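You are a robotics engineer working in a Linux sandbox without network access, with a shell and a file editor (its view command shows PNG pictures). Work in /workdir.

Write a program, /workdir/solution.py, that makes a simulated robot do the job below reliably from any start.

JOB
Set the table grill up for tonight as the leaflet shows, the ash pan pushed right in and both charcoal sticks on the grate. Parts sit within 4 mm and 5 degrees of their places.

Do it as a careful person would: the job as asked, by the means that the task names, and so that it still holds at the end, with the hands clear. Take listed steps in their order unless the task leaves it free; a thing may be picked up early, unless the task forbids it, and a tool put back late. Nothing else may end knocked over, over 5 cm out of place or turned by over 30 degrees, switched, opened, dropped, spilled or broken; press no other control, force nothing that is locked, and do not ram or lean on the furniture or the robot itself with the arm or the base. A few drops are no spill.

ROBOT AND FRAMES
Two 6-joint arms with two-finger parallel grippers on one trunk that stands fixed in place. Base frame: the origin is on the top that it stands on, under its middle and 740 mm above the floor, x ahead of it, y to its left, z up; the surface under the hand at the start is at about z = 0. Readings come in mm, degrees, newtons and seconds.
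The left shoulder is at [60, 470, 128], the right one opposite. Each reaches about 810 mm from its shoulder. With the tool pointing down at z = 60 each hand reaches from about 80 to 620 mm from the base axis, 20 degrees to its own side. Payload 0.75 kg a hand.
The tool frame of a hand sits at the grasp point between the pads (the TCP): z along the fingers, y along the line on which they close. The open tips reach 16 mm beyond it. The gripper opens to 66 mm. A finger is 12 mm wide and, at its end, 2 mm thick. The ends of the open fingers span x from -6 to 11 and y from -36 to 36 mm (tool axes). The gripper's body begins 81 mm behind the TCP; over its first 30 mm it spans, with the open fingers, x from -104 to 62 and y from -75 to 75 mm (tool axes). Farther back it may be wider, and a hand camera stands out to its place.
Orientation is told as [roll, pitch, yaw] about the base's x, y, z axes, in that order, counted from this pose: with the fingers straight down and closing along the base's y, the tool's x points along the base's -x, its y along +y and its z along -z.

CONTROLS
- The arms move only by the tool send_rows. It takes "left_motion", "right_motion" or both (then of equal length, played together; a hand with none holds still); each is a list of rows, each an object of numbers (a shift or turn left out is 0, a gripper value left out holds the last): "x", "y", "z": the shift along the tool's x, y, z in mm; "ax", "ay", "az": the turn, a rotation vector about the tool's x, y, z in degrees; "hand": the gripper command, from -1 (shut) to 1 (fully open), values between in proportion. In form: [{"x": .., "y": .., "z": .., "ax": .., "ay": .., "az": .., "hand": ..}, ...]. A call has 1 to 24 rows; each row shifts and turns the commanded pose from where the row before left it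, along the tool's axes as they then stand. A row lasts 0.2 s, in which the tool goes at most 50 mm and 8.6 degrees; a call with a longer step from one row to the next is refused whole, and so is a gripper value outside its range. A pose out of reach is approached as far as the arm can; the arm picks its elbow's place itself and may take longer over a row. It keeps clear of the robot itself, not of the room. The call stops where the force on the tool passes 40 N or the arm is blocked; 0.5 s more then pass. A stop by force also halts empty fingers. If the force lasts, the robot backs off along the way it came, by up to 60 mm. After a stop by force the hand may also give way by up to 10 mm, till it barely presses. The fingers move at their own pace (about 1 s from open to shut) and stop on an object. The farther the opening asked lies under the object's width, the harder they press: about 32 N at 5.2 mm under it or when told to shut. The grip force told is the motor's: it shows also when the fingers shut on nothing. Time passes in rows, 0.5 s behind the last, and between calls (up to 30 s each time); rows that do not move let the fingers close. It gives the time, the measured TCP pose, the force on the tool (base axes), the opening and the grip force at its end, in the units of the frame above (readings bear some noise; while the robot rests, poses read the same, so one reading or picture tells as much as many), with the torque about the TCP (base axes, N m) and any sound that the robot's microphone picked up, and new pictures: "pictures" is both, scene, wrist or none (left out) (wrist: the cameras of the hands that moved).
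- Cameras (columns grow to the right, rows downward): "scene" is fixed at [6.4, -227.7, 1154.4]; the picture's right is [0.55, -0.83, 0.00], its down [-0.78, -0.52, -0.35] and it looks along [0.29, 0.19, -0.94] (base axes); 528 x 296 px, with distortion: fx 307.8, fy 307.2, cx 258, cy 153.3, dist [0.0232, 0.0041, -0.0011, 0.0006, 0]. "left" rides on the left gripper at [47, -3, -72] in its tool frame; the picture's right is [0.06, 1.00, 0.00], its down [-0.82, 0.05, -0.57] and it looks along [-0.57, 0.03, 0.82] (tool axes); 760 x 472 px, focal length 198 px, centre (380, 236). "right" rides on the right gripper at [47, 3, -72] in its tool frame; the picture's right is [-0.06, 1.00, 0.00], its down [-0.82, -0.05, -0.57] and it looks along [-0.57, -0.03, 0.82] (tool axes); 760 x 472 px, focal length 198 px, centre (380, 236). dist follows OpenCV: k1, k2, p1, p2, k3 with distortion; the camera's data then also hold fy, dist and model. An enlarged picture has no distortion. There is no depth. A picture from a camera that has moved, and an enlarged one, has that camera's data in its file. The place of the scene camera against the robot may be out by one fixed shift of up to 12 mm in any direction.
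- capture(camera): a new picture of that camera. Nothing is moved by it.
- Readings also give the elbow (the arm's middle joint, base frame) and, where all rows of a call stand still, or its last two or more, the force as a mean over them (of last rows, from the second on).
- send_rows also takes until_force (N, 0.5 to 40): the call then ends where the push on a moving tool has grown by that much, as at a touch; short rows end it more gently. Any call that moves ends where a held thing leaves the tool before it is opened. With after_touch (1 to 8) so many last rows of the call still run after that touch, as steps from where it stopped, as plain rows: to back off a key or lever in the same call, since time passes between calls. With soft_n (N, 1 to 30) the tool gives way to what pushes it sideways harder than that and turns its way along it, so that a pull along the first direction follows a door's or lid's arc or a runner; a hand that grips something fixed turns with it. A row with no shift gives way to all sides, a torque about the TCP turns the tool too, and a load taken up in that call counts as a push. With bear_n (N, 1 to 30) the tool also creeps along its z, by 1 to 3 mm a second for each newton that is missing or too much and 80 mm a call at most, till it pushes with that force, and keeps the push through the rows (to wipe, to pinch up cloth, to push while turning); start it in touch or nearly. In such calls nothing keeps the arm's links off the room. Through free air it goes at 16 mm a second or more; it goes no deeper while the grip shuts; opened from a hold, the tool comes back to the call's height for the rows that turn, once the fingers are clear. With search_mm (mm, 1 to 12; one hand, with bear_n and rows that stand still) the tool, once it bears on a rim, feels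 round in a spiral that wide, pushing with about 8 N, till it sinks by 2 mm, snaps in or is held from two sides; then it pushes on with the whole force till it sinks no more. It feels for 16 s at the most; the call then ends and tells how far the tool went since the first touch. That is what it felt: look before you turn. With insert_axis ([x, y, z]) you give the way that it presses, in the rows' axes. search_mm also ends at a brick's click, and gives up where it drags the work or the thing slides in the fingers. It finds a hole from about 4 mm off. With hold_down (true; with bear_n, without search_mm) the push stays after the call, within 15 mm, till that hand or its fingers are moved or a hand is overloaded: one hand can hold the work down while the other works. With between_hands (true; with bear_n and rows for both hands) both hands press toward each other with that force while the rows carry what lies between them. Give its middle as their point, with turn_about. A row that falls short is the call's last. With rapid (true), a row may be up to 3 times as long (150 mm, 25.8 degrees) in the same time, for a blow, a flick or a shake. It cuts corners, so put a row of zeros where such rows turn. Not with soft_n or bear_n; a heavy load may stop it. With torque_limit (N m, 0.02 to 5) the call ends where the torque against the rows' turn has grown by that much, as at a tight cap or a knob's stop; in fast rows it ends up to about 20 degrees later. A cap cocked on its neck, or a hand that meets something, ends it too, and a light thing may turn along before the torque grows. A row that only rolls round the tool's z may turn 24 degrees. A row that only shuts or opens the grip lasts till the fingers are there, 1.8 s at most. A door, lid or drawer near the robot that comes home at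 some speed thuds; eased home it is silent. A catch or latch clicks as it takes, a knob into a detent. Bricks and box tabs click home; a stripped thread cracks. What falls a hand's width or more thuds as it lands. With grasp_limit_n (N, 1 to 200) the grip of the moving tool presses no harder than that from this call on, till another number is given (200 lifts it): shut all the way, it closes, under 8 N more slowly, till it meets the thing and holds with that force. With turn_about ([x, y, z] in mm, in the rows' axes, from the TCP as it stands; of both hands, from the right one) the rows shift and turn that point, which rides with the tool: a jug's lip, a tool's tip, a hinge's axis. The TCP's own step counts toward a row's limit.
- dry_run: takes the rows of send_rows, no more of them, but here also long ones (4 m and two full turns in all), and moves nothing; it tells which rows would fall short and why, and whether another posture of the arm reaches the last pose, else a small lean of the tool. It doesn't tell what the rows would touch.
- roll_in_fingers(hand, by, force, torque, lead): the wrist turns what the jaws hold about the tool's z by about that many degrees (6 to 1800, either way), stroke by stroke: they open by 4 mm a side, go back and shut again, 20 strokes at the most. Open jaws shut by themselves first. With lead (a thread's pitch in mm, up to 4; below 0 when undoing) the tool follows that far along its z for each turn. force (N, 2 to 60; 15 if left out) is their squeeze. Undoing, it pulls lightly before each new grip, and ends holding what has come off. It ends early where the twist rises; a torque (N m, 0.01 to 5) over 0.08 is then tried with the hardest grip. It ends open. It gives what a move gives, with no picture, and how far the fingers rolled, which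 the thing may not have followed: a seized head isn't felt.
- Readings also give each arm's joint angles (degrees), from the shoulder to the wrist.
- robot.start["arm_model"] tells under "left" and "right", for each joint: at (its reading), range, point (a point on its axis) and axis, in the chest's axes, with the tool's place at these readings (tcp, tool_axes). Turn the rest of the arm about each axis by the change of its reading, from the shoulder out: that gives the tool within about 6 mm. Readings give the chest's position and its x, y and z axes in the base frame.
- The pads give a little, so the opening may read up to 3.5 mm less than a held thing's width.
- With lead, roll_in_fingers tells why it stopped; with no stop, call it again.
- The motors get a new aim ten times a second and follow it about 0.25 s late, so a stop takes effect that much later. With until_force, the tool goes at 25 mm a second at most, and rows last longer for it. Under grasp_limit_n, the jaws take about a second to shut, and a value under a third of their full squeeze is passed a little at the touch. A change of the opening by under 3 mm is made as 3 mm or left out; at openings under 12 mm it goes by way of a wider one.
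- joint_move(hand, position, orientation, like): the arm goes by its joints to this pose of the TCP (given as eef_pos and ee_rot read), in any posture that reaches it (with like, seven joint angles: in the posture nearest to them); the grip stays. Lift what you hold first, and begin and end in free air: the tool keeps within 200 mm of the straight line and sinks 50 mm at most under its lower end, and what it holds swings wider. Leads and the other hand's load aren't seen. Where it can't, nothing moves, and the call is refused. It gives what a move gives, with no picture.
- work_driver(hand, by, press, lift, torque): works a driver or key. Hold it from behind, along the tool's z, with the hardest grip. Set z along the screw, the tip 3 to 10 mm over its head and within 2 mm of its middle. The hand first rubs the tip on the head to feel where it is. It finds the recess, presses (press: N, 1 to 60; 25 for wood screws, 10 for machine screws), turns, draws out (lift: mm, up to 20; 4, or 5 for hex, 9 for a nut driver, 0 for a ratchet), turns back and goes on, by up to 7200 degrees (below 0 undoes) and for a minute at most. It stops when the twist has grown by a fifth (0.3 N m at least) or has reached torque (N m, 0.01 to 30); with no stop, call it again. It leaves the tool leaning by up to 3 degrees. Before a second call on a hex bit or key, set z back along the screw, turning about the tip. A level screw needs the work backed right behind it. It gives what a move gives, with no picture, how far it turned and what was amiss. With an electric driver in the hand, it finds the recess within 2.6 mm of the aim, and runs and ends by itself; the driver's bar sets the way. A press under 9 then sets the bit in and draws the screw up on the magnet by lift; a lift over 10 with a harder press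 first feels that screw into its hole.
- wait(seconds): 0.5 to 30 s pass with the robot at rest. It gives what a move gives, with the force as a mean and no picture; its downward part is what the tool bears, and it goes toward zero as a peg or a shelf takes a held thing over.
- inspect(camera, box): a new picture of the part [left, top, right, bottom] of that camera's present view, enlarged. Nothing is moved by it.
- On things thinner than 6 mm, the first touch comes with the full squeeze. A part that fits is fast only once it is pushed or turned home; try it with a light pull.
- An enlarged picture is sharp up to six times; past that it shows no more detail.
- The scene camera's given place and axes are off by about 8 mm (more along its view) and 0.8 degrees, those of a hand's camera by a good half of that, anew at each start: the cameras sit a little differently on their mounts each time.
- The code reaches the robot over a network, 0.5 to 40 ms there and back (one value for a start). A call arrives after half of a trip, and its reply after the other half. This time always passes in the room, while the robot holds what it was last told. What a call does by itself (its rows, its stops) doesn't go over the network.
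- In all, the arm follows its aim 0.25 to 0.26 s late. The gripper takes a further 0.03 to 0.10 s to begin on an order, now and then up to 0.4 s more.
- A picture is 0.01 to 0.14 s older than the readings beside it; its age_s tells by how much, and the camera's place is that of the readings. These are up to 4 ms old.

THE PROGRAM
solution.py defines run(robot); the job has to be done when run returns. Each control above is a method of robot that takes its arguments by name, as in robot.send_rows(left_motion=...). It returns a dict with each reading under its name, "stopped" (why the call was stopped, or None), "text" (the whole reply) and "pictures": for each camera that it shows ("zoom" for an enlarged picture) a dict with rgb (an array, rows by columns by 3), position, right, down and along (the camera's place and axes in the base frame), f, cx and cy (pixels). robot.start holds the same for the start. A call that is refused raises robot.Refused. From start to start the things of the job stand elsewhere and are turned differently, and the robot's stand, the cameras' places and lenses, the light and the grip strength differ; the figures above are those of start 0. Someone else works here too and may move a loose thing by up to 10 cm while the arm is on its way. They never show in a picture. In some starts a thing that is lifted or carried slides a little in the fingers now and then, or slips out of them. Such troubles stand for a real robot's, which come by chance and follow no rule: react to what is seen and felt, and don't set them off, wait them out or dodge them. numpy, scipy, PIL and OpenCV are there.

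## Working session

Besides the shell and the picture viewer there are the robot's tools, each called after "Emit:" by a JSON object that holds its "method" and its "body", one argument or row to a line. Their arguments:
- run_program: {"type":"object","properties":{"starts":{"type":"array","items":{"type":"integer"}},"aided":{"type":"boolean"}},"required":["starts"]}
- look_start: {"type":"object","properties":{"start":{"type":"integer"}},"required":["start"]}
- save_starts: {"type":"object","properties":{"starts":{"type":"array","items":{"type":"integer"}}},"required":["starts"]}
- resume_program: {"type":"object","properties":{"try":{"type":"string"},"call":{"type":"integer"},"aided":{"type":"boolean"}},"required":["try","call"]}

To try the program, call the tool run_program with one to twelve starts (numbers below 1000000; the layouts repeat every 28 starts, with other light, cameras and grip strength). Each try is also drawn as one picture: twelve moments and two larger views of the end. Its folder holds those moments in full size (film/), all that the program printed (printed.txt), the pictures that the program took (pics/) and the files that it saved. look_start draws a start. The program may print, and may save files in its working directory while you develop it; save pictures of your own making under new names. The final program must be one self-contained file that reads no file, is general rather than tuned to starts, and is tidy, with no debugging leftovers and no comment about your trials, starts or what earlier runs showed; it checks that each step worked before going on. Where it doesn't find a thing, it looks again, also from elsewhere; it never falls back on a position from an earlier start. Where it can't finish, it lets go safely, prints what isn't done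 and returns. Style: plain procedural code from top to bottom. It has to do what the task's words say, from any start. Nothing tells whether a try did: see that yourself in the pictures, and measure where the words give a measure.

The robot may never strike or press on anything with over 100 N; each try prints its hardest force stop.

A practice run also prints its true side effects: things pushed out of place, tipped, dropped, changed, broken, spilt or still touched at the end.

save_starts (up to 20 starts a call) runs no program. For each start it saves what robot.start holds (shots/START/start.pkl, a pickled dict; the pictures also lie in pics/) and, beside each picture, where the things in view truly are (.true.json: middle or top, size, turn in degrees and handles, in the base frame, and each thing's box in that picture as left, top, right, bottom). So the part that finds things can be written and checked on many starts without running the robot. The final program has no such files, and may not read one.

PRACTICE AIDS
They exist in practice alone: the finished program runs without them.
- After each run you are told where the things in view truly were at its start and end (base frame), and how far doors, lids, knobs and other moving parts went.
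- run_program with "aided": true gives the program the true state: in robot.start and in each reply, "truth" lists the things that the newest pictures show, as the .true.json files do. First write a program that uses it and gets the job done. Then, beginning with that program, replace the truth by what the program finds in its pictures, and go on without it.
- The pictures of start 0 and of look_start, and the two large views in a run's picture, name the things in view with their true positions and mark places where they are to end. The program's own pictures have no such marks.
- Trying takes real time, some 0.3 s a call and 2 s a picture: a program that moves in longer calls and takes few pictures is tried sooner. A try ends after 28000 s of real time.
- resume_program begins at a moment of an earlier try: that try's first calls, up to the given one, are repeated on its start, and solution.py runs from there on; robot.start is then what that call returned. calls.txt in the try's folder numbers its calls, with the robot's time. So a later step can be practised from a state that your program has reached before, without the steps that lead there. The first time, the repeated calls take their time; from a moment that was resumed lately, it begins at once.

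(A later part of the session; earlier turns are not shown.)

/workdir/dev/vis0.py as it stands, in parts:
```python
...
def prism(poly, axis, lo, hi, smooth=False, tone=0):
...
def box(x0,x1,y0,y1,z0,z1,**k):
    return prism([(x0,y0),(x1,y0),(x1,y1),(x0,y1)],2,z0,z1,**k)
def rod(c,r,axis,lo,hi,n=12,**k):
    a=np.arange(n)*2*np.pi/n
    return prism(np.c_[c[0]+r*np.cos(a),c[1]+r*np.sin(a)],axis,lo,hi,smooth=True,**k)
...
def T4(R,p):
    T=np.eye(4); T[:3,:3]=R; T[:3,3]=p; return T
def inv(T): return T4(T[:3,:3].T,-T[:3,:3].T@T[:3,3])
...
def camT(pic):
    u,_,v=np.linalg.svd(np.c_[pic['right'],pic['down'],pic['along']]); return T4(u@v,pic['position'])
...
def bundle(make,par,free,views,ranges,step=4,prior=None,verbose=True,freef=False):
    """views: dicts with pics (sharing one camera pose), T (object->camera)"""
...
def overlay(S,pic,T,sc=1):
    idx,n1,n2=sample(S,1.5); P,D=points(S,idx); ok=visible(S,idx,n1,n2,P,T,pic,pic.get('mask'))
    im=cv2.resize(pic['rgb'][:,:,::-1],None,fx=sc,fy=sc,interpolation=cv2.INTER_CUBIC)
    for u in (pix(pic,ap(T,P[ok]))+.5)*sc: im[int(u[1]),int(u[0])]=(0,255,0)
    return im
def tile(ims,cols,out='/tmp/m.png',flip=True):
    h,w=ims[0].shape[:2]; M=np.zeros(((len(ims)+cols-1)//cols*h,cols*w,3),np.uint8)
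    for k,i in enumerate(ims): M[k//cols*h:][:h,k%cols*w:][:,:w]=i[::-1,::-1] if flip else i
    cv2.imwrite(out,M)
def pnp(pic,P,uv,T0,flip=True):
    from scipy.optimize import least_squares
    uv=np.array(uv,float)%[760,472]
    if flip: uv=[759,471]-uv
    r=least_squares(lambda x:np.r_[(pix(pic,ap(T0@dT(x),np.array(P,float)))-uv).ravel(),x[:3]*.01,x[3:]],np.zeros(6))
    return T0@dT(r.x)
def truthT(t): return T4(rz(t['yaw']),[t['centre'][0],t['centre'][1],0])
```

View /tmp/m.png

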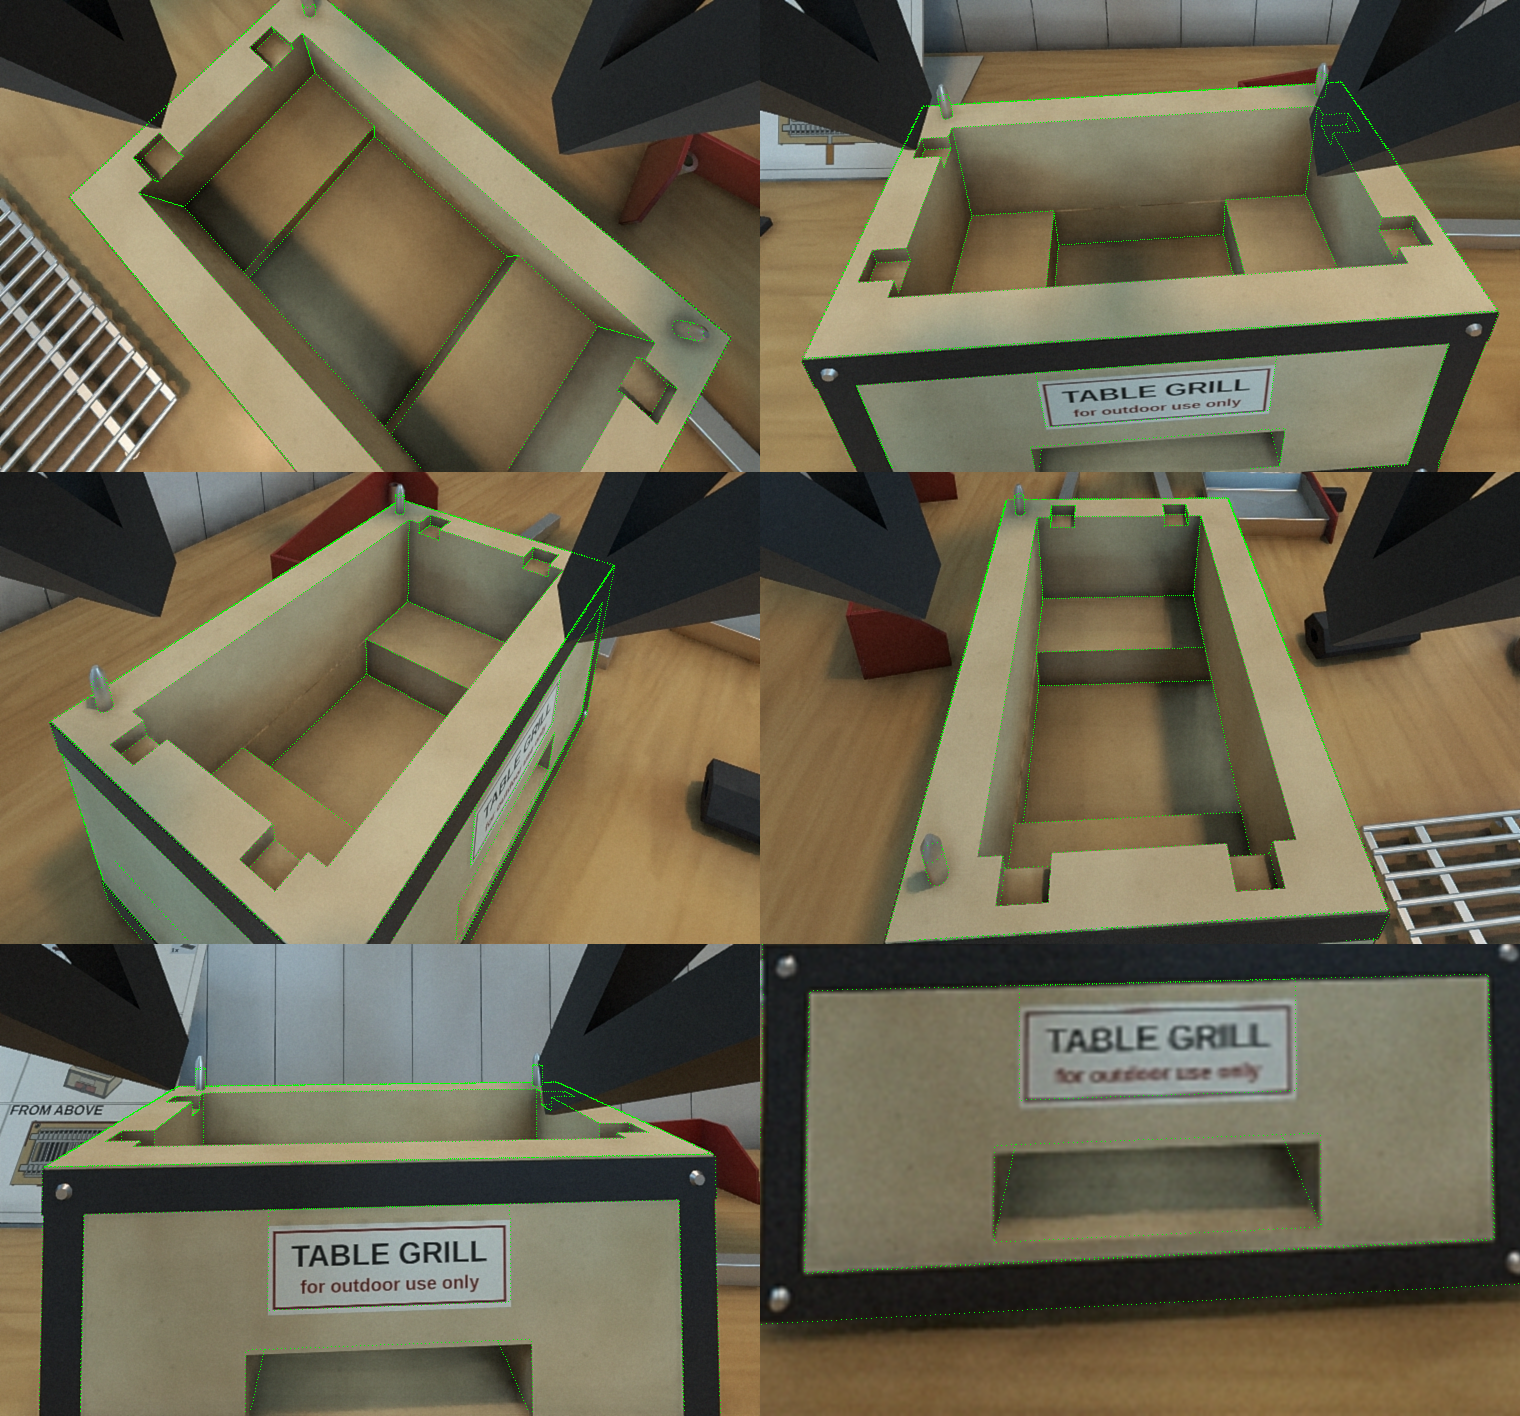

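```bash
cd /workdir/dev; cat > m_pan.py <<'E'
from vis0 import *
def make(p):
    w,h,y0,y1=p['w'],p['h'],p['y0'],p['y1']; t=1
    S=[box(-60,60,p['pa'],y0,p['pz'],p['pH'],tone=1),box(-p['kw'],p['kw'],p['k0'],p['pa'],p['kz0'],p['kz1'],tone=2)]
    S+=[box(-w,w,y0,y1,p['z0'],p['z0']+1),box(-w,w,y1-t,y1,p['z0']+1,h),box(-w,w,y0,y0+t,p['z0']+1,h)]
    for s in (-1,1): S.append(box(s*(w-t),s*w,y0+t,y1-t,p['z0']+1,h))
    return S
par=dict(w=48,h=24,y0=-49.5,y1=74.5,pa=-52.5,pz=0,pH=34,kw=7,k0=-74.5,kz0=4,kz1=30,z0=0)
if __name__=='__main__':
    D=pickle.load(open('../runs/006_start10/views.pkl','rb')); V=[]
    hand={13:([(-60,-52,34),(60,-52,34),(-47,73,24),(47,73,24)],[(933,422),(1313,358),(976,56),(1211,31)]),
     14:([(60,-51,34),(-60,-51,34),(47,73,24),(-47,73,24)],[(239,618),(509,581),(230,936),(617,873)]),
     15:([(-60,-52.5,34),(60,-52.5,34),(-60,-52.5,0),(60,-52.5,0),(-47,73,24),(47,73,24)],[(902,810),(1347,748),(921,917),(1346,847),(1012,631),(1207,610)]),
     16:([(60,-51,34),(-60,-51,34),(60,-51,0),(47,73,24),(-47,73,24)],[(226,1255),(279,1087),(240,1373),(650,1205),(530,1086)]),
     17:([(-60,-51,34),(60,-51,34),(-47,73,24),(47,73,24)],[(1155,1322),(1312,1110),(898,1198),(1075,1101)])}
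    for i,(P,uv) in hand.items():
        n,t,pic,z=D[i]; T0=inv(camT(pic))@truthT(t); T=pnp(z,P,uv,T0); V.append(dict(T=T,pics=[z],T0=T0))
    free=[k for k in par if k not in('y0','pz')]
    par=bundle(make,par,free,V,[6.9]*6+[6,6,5,4,3,3,2,2],step=3)
    tile([overlay(make(par),v['pics'][0],v['T']) for v in V[:4]],2)
    for v in V:
        E=inv(v['T'])@v['T0']; print(inv(v['T'])[:3,3]-inv(v['T0'])[:3,3],np.degrees(Rot.from_matrix(E[:3,:3]).as_rotvec()))
E
cat > m_guard.py <<'E'
from vis0 import *
def make(p):
    X,t=p['X'],p['t']
    S=[box(-X,X,30-t,30,0,60)]
    for s in (-1,1):
        S.append(prism([(30-t,0),(30-t,60),(p['a'],60),(p['y0'],p['b']),(p['y0'],0)],0,s*(X-t),s*X))
        S.append(rod((s*p['px'],p['py']),p['r'],2,0,p['h'],tone=1,n=16))
        S.append(rod((s*p['px'],p['py']),p['ri'],2,p['h'],p['h']+.2,tone=2,n=10))
    return S
par=dict(X=123.5,t=2.5,a=0,y0=-30,b=30,px=108,py=21,r=6.5,h=26,ri=3.7)
if __name__=='__main__':
    D=pickle.load(open('../runs/006_start10/views.pkl','rb')); V=[]
    hand={18:([(-123,30,60),(123,-30,0),(-108,21,26),(108,21,26),(-123,-30,30)],[(26,219),(624,249),(86,278),(539,146),(18,420)]),
     19:([(-123,30,60),(123,30,60),(-123,-30,0),(122,-30,0),(-108,21,26),(108,21,26)],[(977,96),(1470,182),(912,241),(1452,465),(992,151),(1416,258)]),
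     20:([(-123,30,60),(123,30,60),(-123,-30,0),(-108,21,26)],[(347,521),(673,887),(274,626),(346,575)])}
    for i,(P,uv) in hand.items():
        n,t,pic,z=D[i]; T0=inv(camT(pic))@truthT(t); T=pnp(z,P,uv,T0); V.append(dict(T=T,pics=[z],T0=T0))
    free=[k for k in par if k not in('px',)]
    par=bundle(make,par,free,V,[6.9]*8+[6,6,5,4,3,3,2,2],step=3)
    tile([overlay(make(par),v['pics'][0],v['T']) for v in V],2,'/tmp/m2.png')
    for v in V:
        E=inv(v['T'])@v['T0']; print(inv(v['T'])[:3,3]-inv(v['T0'])[:3,3],np.degrees(Rot.from_matrix(E[:3,:3]).as_rotvec()))
E
python3 m_pan.py; python3 m_guard.py
```

```text
inl 0.63 med 0.34 {'w': 50.17, 'h': 23.05, 'y1': 70.56, 'pa': -51.81, 'pH': 33.55, 'kw': 6.85, 'k0': -76.11, 'kz0': 6.13, 'kz1': 29.14, 'z0': -0.41} k 1.0
[  1.45 -27.77   1.06] [ 5.42 -1.7  -3.09]
[5.08 4.57 2.73] [-1.1  -2.39 -2.37]
[ 1.98 -6.97  2.84] [ 1.01  1.91 -2.78]
[ 8.25 -5.84  2.17] [-3.2  -0.08 -1.32]
[-2.07 -5.45  5.74] [ 2.49  1.33 -2.24]
inl 0.86 med 0.2 {'X': 123.31, 't': 2.77, 'a': 1.64, 'y0': -29.03, 'b': 30.89, 'py': 20.6, 'r': 6.62, 'h': 30.23, 'ri': 3.62} k 1.0
[1.65 0.91 7.45] [-1.24  0.82 -3.13]
[ 3.25 -2.48  5.73] [-3.37  1.21 -1.99]
[ 7.14 -0.33  4.08] [-3.05 -0.35 -2.28]
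```

View /tmp/m.png

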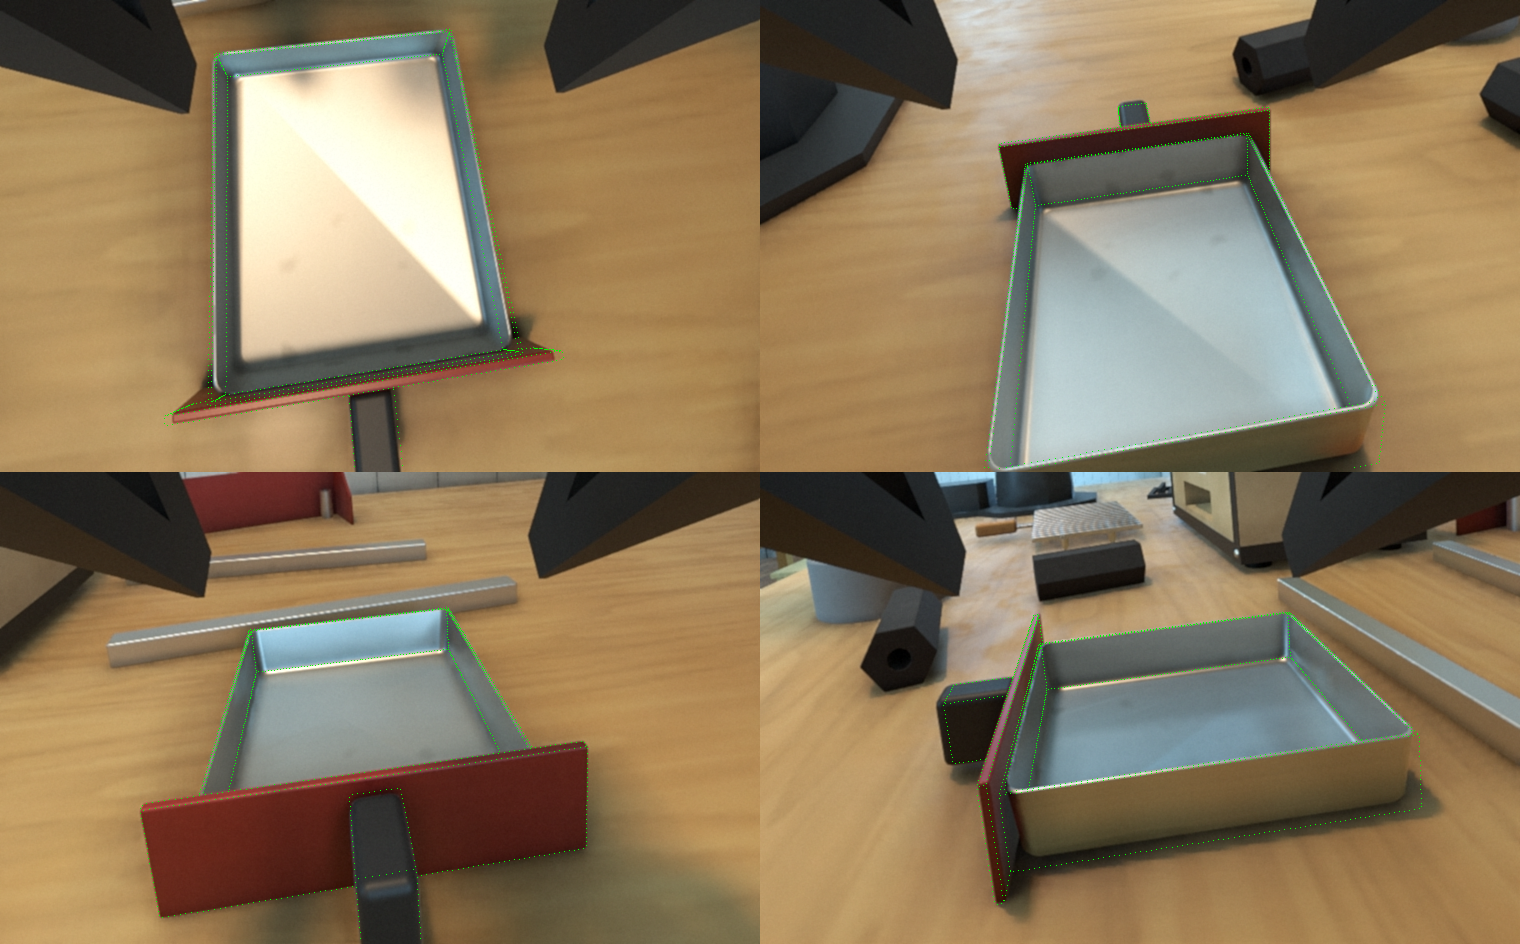

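View /tmp/m2.png

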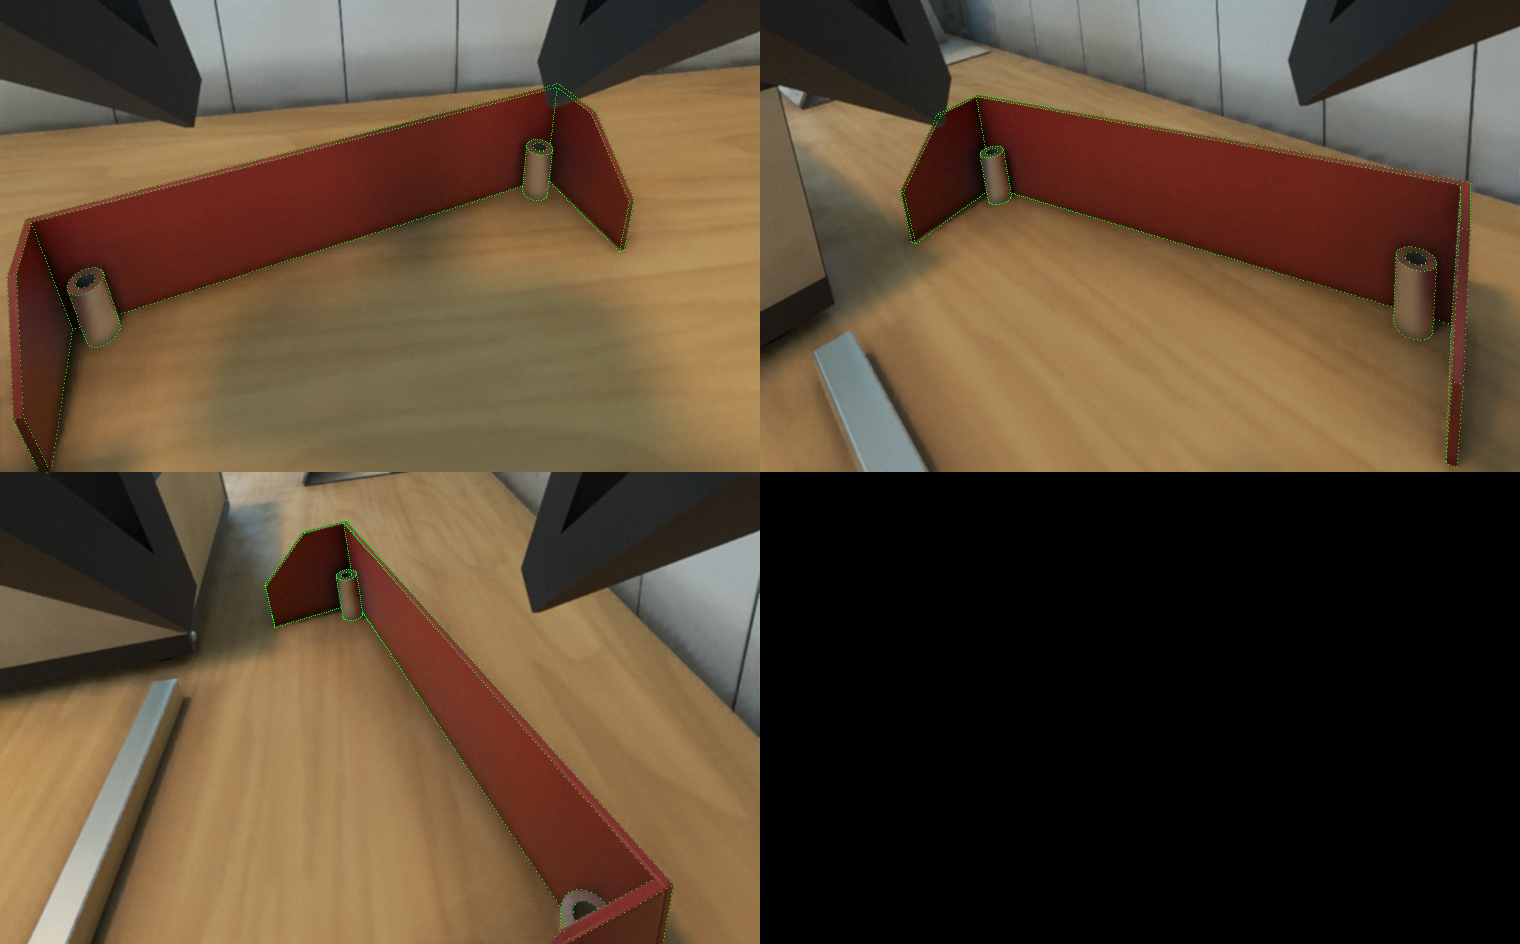

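```bash
cd /workdir/dev; cat >> vis0.py <<'E'
def loft(A,B,smooth=False,tone=0):
    A=np.array(A,float);B=np.array(B,float);n=len(A);V=np.vstack([A,B]);c=V.mean(0)
    N=[np.cross(A[(i+1)%n]-A[i]+B[(i+1)%n]-B[i],B[i]-A[i]+B[(i+1)%n]-A[(i+1)%n]) for i in range(n)]+[np.cross(A[1]-A[0],A[2]-A[0]),np.cross(B[1]-B[0],B[2]-B[0])]
    N=np.array(N);N/=np.linalg.norm(N,axis=1)[:,None];Q=V[list(range(n))+[0,n]];N*=np.sign(((Q-c)*N).sum(1))[:,None]
    E=[]
    for i in range(n):
        j=(i+1)%n; E+=[(i,j,i,n,0),(n+i,n+j,i,n+1,0),(j,n+j,i,j,smooth)]
    return dict(V=V,N=N,d=(V@N.T).max(0),E=E,tone=tone)
def rect(x0,x1,y0,y1,z): return [(x0,y0,z),(x1,y0,z),(x1,y1,z),(x0,y1,z)]
E
python3 - <<'E'
import re
s=open('m_pan.py').read()
a=s.index("    S+=[box(-w,w,y0,y1");b=s.index("    return S")
s=s[:a]+"""    z=p['z0'];v=p['v'];t=.8;u0=p['u0'];u1=p['u1'];a=p['a']
    S+=[box(-v+t,v-t,u0+t,u1-t,z,z+1),loft(rect(-v,v,u1-t,u1,z),rect(-w,w,y1-t,y1,h)),loft(rect(-v,v,u0,u0+t,z),rect(-w,w,a,a+t,h))]
    for s in (-1,1): S.append(loft(rect(s*(v-t),s*v,u0+t,u1-t,z),rect(s*(w-t),s*w,a+t,y1-t,h)))
"""+s[b:]
s=s.replace("par=dict(w=48,h=24,y0=-49.5,y1=74.5,pa=-52.5,pz=0,pH=34,kw=7,k0=-74.5,kz0=4,kz1=30,z0=0)","par=dict(w=50,h=23,y0=-45.5,a=-45.5,y1=74.5,pa=-48.5,pz=0,pH=34,kw=7,k0=-74.5,kz0=5,kz1=29,z0=0,v=47.5,u0=-43,u1=72)")
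s=s.replace("T=pnp(z,P,uv,T0)","T=pnp(z,np.array(P)+np.array([[0,4 if q[1]<0 else 0,0] for q in P])+np.array([[np.sign(q[0])*1.5 if q[1]>0 else 0,0,0] for q in P]),uv,T0)")
open('m_pan.py','w').write(s)
E
python3 m_pan.py
cat > m_grate.py <<'E'
from vis0 import *
def make(p):
    S=[];h=p['h'];f=p['f']
    for s in (-1,1):
        S+=[box(-100,100,s*(p['Y']-f),s*p['Y'],0,h),box(s*p['e'],s*100,f-p['Y'],p['Y']-f,0,h)]
        for i in (1,2,3,4,5):
            x=p['x%d'%i];S.append(box(s*(x-p['b']),s*(x+p['b']),f-p['Y'],p['Y']-f,0,p['hb']))
        for i in (2,5):
            x=p['x%d'%i];S.append(box(s*(x-p['rb']),s*(x+p['rb']),-p['ry'],p['ry'],p['hb'],p['hr']))
    S+=[box(-p['b'],p['b'],f-p['Y'],p['Y']-f,0,p['hb']),box(-p['tw'],p['tw'],-p['ty'],p['ty'],p['hb'],p['th'])]
    return S
par=dict(h=8,f=8,Y=50,e=92,x1=16.5,x2=33,x3=49.5,x4=66,x5=82,b=4,hb=8,rb=4,ry=42,hr=14,tw=4,ty=20,th=40)
if __name__=='__main__':
    D=pickle.load(open('../runs/006_start10/views.pkl','rb')); V=[]
    for i in (5,6,7):
        n,t,pic,z=D[i]; T0=inv(camT(pic))@truthT(t)
        for q in (pic,z): q['rgb']=(255*(q['rgb']/255)**.55).astype('u1')
        if i==7: T=pnp(z,[(-100,-50,8),(-100,50,8),(100,-50,8),(0,-20,40),(0,20,40)],[(528,660),(692,818),(104,745),(358,675),(388,742)],T0)
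        else:
            c=inv(T0); T=inv(T4(Rot.from_rotvec(np.radians([0,0,-2.4])).as_matrix()@c[:3,:3],c[:3,3]))
            T=pnp(z,[(-100,50,8),(-100,-50,8)]+([(0,-20,40),(0,20,40)] if i==6 else []),[(536,38),(331,-1+1)] if i==5 else [(1280,133),(1095,112),(1093,200),(1199,213)],T)
        V.append(dict(T=T,pics=[z,pic],T0=T0))
    bundle(make,par,[],V,[10,8,6,4],step=3)
    free=[k for k in par if k not in()]
    par=bundle(make,par,free,V,[6.9]*4+[6,6,5,4,3,3,2,2],step=3)
    ims=[overlay(make(par),v['pics'][0],v['T']) for v in V]
    tile(ims,2,'/tmp/m2.png')
    for v in V:
        E=inv(v['T'])@v['T0']; print(inv(v['T'])[:3,3]-inv(v['T0'])[:3,3],np.degrees(Rot.from_matrix(E[:3,:3]).as_rotvec()))
E
python3 m_grate.py; python3 -c "
import cv2,numpy as np
cv2.imwrite('/tmp/m3.png',np.vstack([cv2.imread('/tmp/m.png')[472:],cv2.imread('/tmp/m2.png')]))"
```

```text
inl 0.8 med 0.3 {'w': 50.35, 'h': 22.31, 'a': -45.45, 'y1': 73.66, 'pa': -48.31, 'pH': 33.39, 'kw': 6.84, 'k0': -76.04, 'kz0': 5.48, 'kz1': 28.19, 'z0': 0.28, 'v': 47.87, 'u0': -43.44, 'u1': 71.86} k 1.0
[ 1.72 -2.51  7.92] [-0.26 -1.85 -2.98]
[5.85 5.96 4.31] [-0.45 -2.16 -2.41]
[ 1.72 -2.63  3.91] [ 0.59  1.83 -2.82]
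[ 8.7  -3.25  1.02] [-3.1   0.12 -1.46]
[-2.74 -0.74  4.56] [ 2.23  1.02 -2.4 ]
inl 0.63 med 0.63 {} k 1.0
inl 0.88 med 0.3 {'h': 6.64, 'f': 7.51, 'Y': 50.02, 'e': 92.46, 'x1': 16.0, 'x2': 32.14, 'x3': 48.15, 'x4': 64.17, 'x5': 80.23, 'b': 3.86, 'hb': 6.81, 'rb': 3.84, 'ry': 41.74, 'hr': 15.14, 'tw': 3.84, 'ty': 19.76, 'th': 37.41} k 1.0
[-6.72 -2.44  2.29] [ 0.11 -0.97 -2.84]
[-4.49 -3.27  4.16] [-2.18 -1.1  -2.45]
[-2.94 -5.25  5.7 ] [-2.03 -1.34 -2.33]
```

View /tmp/m3.png

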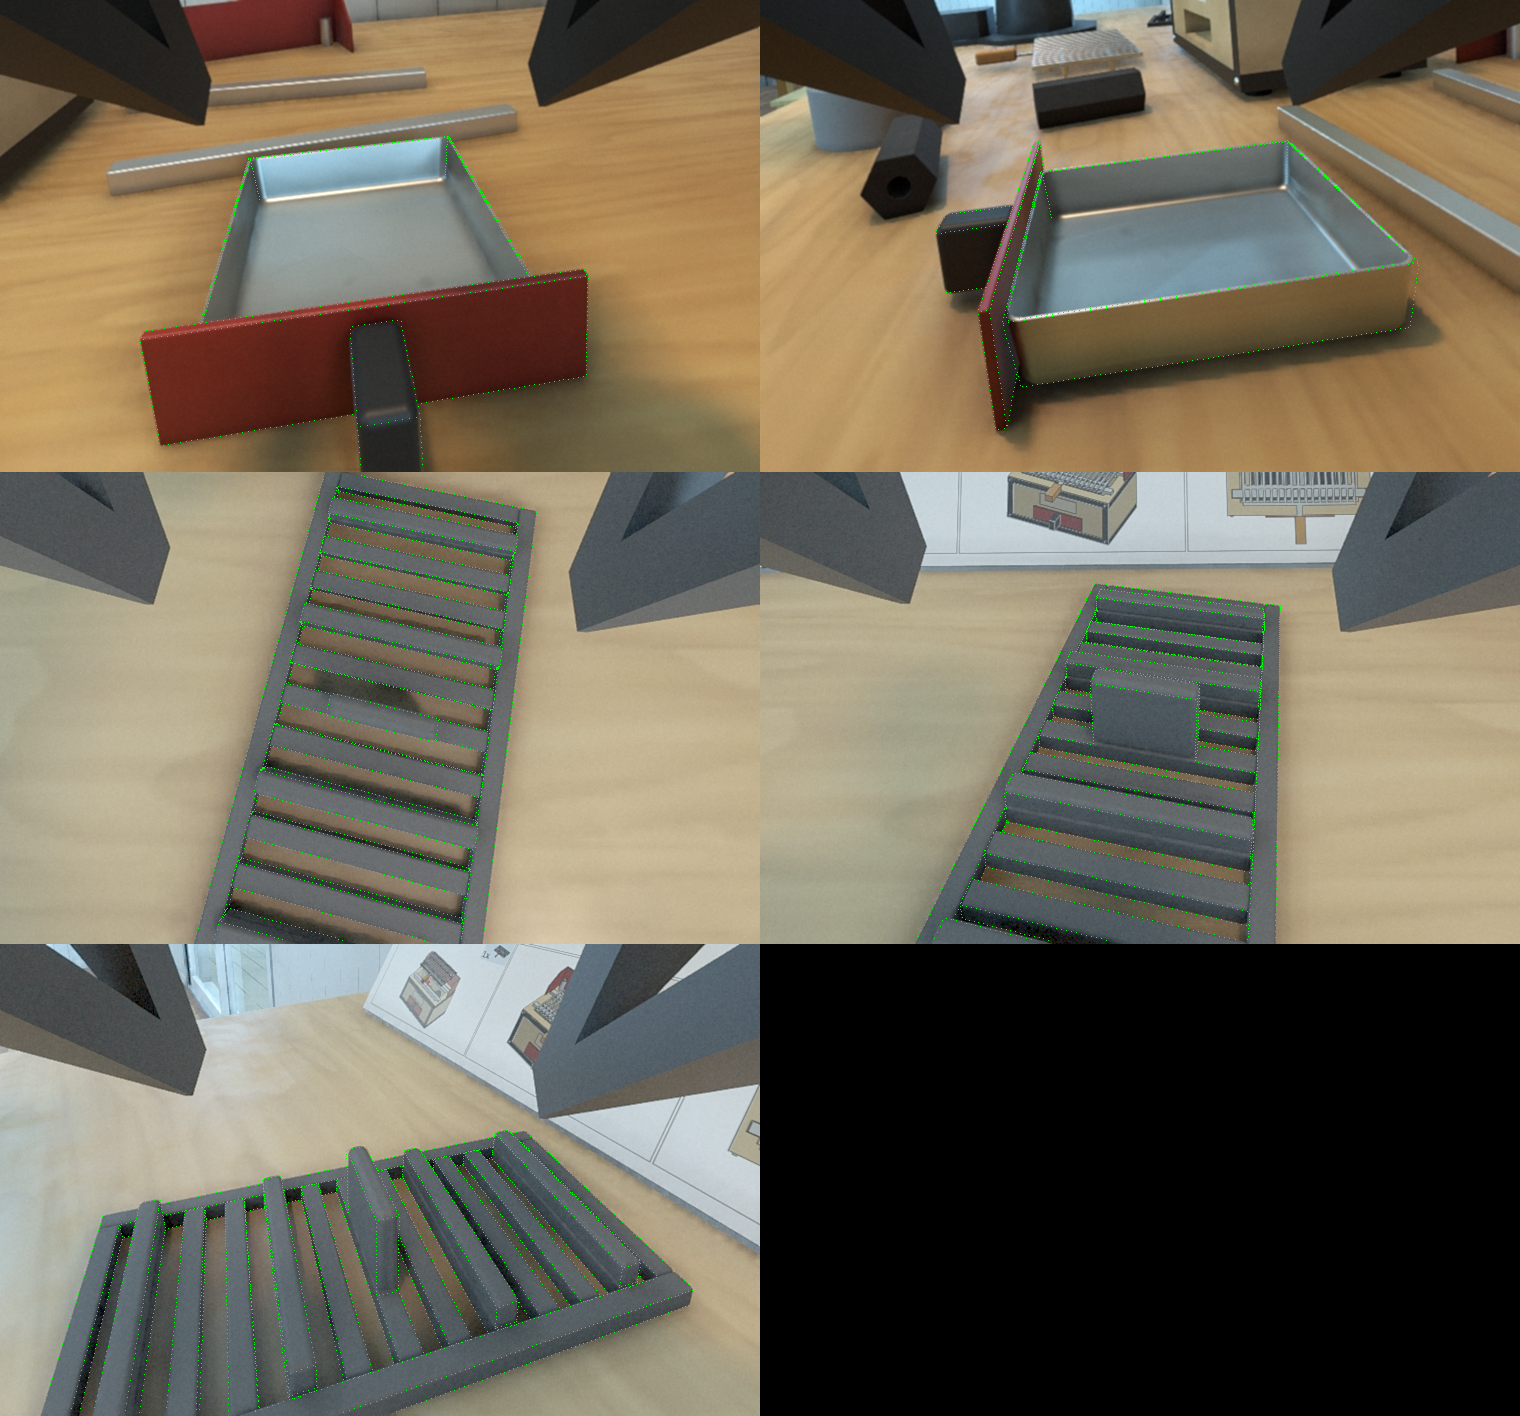

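```bash
cd /workdir; python3 - <<'E'
import cv2,numpy as np
P='runs/006_start10/pics/'
a=cv2.imread(P+'083_zoom.png')[::-1,::-1][60:400,150:590]; a=cv2.resize(a,None,fx=3.4,fy=3.4,interpolation=cv2.INTER_CUBIC)
a=(255*(a/255)**.6).astype('u1')
cv2.imwrite('/tmp/m.png',a)
E
```

```text
(no output)
```

View /tmp/m.png

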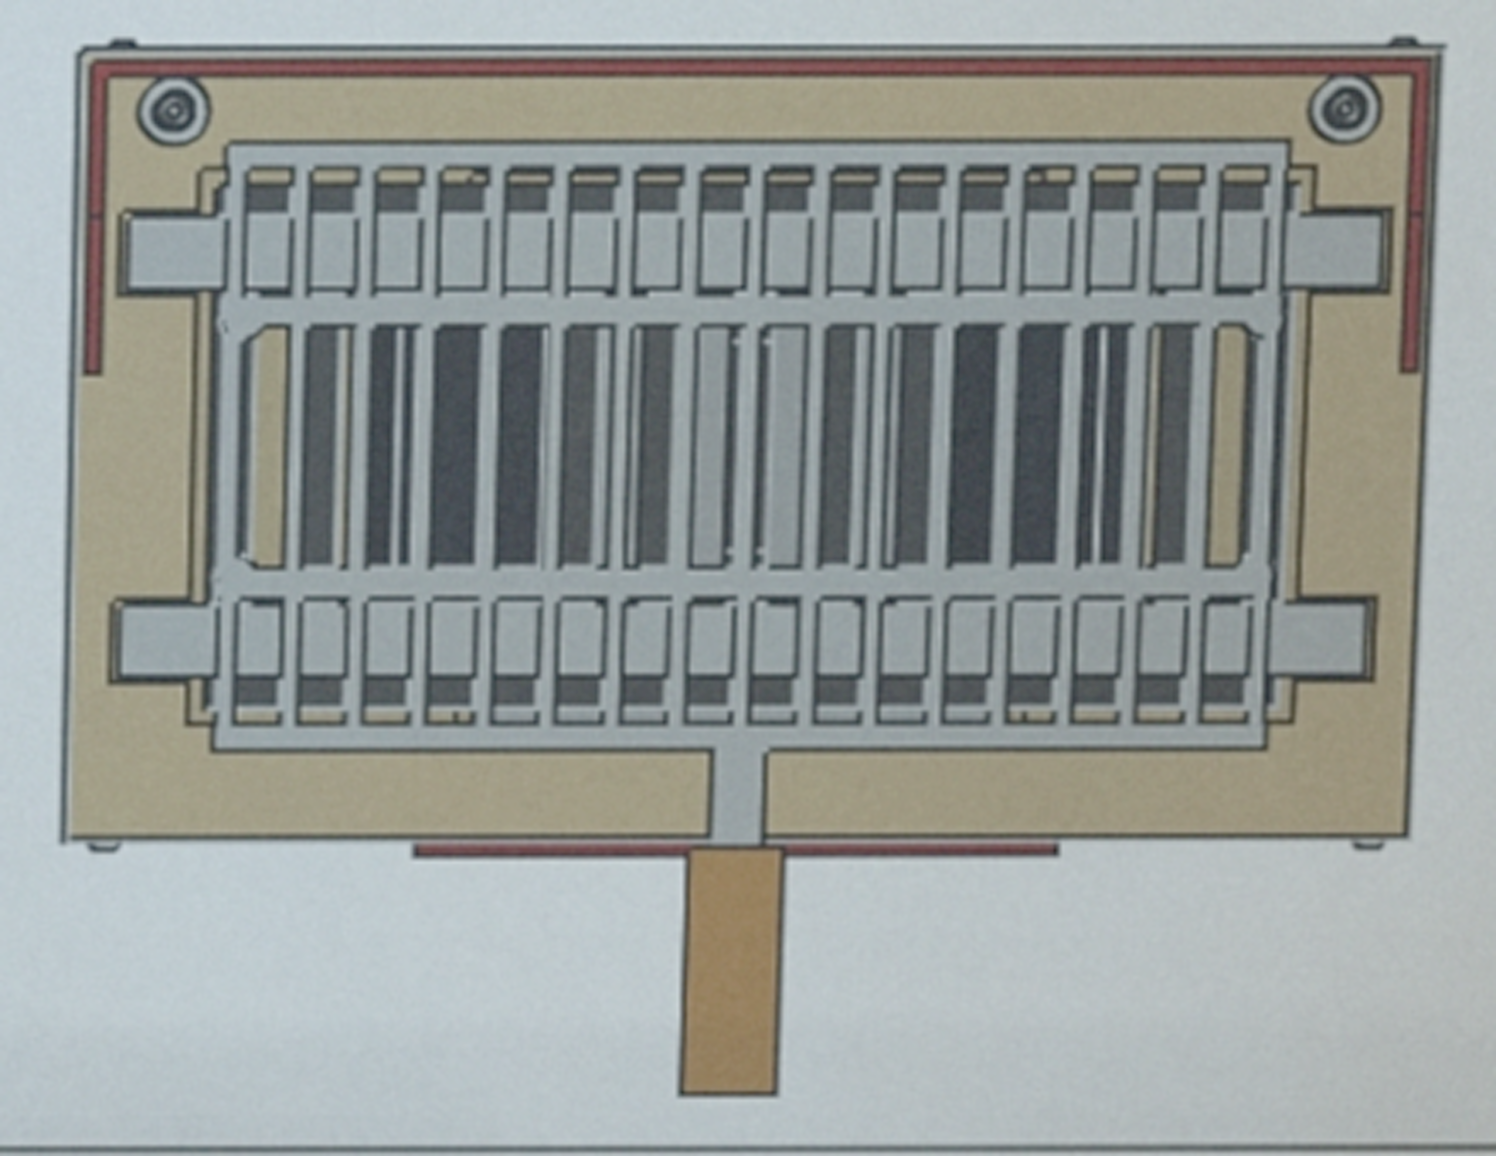

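```bash
cd /workdir/dev; cat > m_rack.py <<'E'
from vis0 import *
def make(p):
    S=[];zw=p['zw']
    for i in range(-8,9): S.append(rod((i*p['pitch'],zw),p['r'],1,-p['Yw'],p['Yw'],n=8))
    for s in (-1,1):
        S+=[box(-p['X'],p['X'],s*p['e0'],s*p['e1'],p['ez0'],p['ez1']),box(-p['cX'],p['cX'],s*p['c0'],s*p['c1'],p['cz0'],p['cz1'])]
        for u in (-1,1): S.append(rod((s*p['px'],u*p['py']),p['pr'],2,0,p['cz0'],n=8))
    S+=[box(-p['sw'],p['sw'],p['h0'],-p['e1'],p['sz0'],p['sz1']),box(-p['hw'],p['hw'],p['h1'],p['h0'],p['hz0'],p['hz1'],tone=1)]
    return S
par=dict(zw=17,pitch=12,r=1.5,Yw=57,X=98.5,e0=52,e1=57,ez0=13,ez1=16,cX=97,c0=22.5,c1=28.5,cz0=12,cz1=16,px=94,py=25,pr=3,sw=5,sz0=14,sz1=17,h0=-77,h1=-126,hw=9,hz0=8,hz1=24)
if __name__=='__main__':
    D=pickle.load(open('../runs/006_start10/views.pkl','rb')); V=[]
    hand={8:([(-97,-57,17),(97,-57,17),(97,57,17),(0,-57,17)],[(942,816),(1368,765),(1304,534),(1157,792)]),
      9:([(97,-57,17),(-97,-57,17),(-97,57,17),(0,-57,17)],[(158,1163),(524,1143),(668,1383),(348,1152)]),
      10:([(97,-57,17),(97,57,17),(0,-57,17),(0,-124,24)],[(1152,1064),(990,1068),(1183,1165),(1310,1148)])}
    for i,(P,uv) in hand.items():
        n,t,pic,z=D[i]; T0=inv(camT(pic))@truthT(t)@T4(np.eye(3),[0,34.5,0])
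        c=inv(T0); T=inv(T4(Rot.from_rotvec(np.radians([0,0,-2.4])).as_matrix()@c[:3,:3],c[:3,3]))
        V.append(dict(T=pnp(z,P,uv,T),pics=[z],T0=T0))
    bundle(make,par,[],V,[4,4,3,3],step=3)
    free=[k for k in par if k not in('zw','r','pr','pitch')]
    par=bundle(make,par,free,V,[5,5,4,4,3,3,3,3,2,2],step=3)
    ims=[overlay(make(par),v['pics'][0],v['T'],2) for v in V]
    tile([ims[0][100:800,250:1200],ims[1][0:700,150:1100],ims[2][100:800,300:1250],cv2.resize(D[9][3]['rgb'][:,:,::-1],None,fx=3,fy=3,interpolation=2)[50:750,1250:2200]],2)
    for v in V:
        E=inv(v['T'])@v['T0']; print(inv(v['T'])[:3,3]-inv(v['T0'])[:3,3],np.degrees(Rot.from_matrix(E[:3,:3]).as_rotvec()))
E
python3 m_rack.py
```

```text
inl 0.53 med 0.75 {} k 1.0
inl 0.64 med 0.47 {'Yw': 57.0, 'X': 97.65, 'e0': 53.8, 'e1': 57.58, 'ez0': 12.62, 'ez1': 16.26, 'cX': 97.0, 'c0': 23.53, 'c1': 28.66, 'cz0': 12.51, 'cz1': 16.27, 'px': 94.12, 'py': 25.99, 'sw': 5.09, 'sz0': 14.46, 'sz1': 17.17, 'h0': -76.91, 'h1': -125.26, 'hw': 8.11, 'hz0': 7.84, 'hz1': 25.37} k 1.0
[-1.12 12.92  1.42] [-0.2   0.58 -2.69]
[-2.22  0.13  4.97] [-0.57  0.3  -3.15]
[-1.65 13.25 11.11] [-1.49  1.97 -3.29]
```

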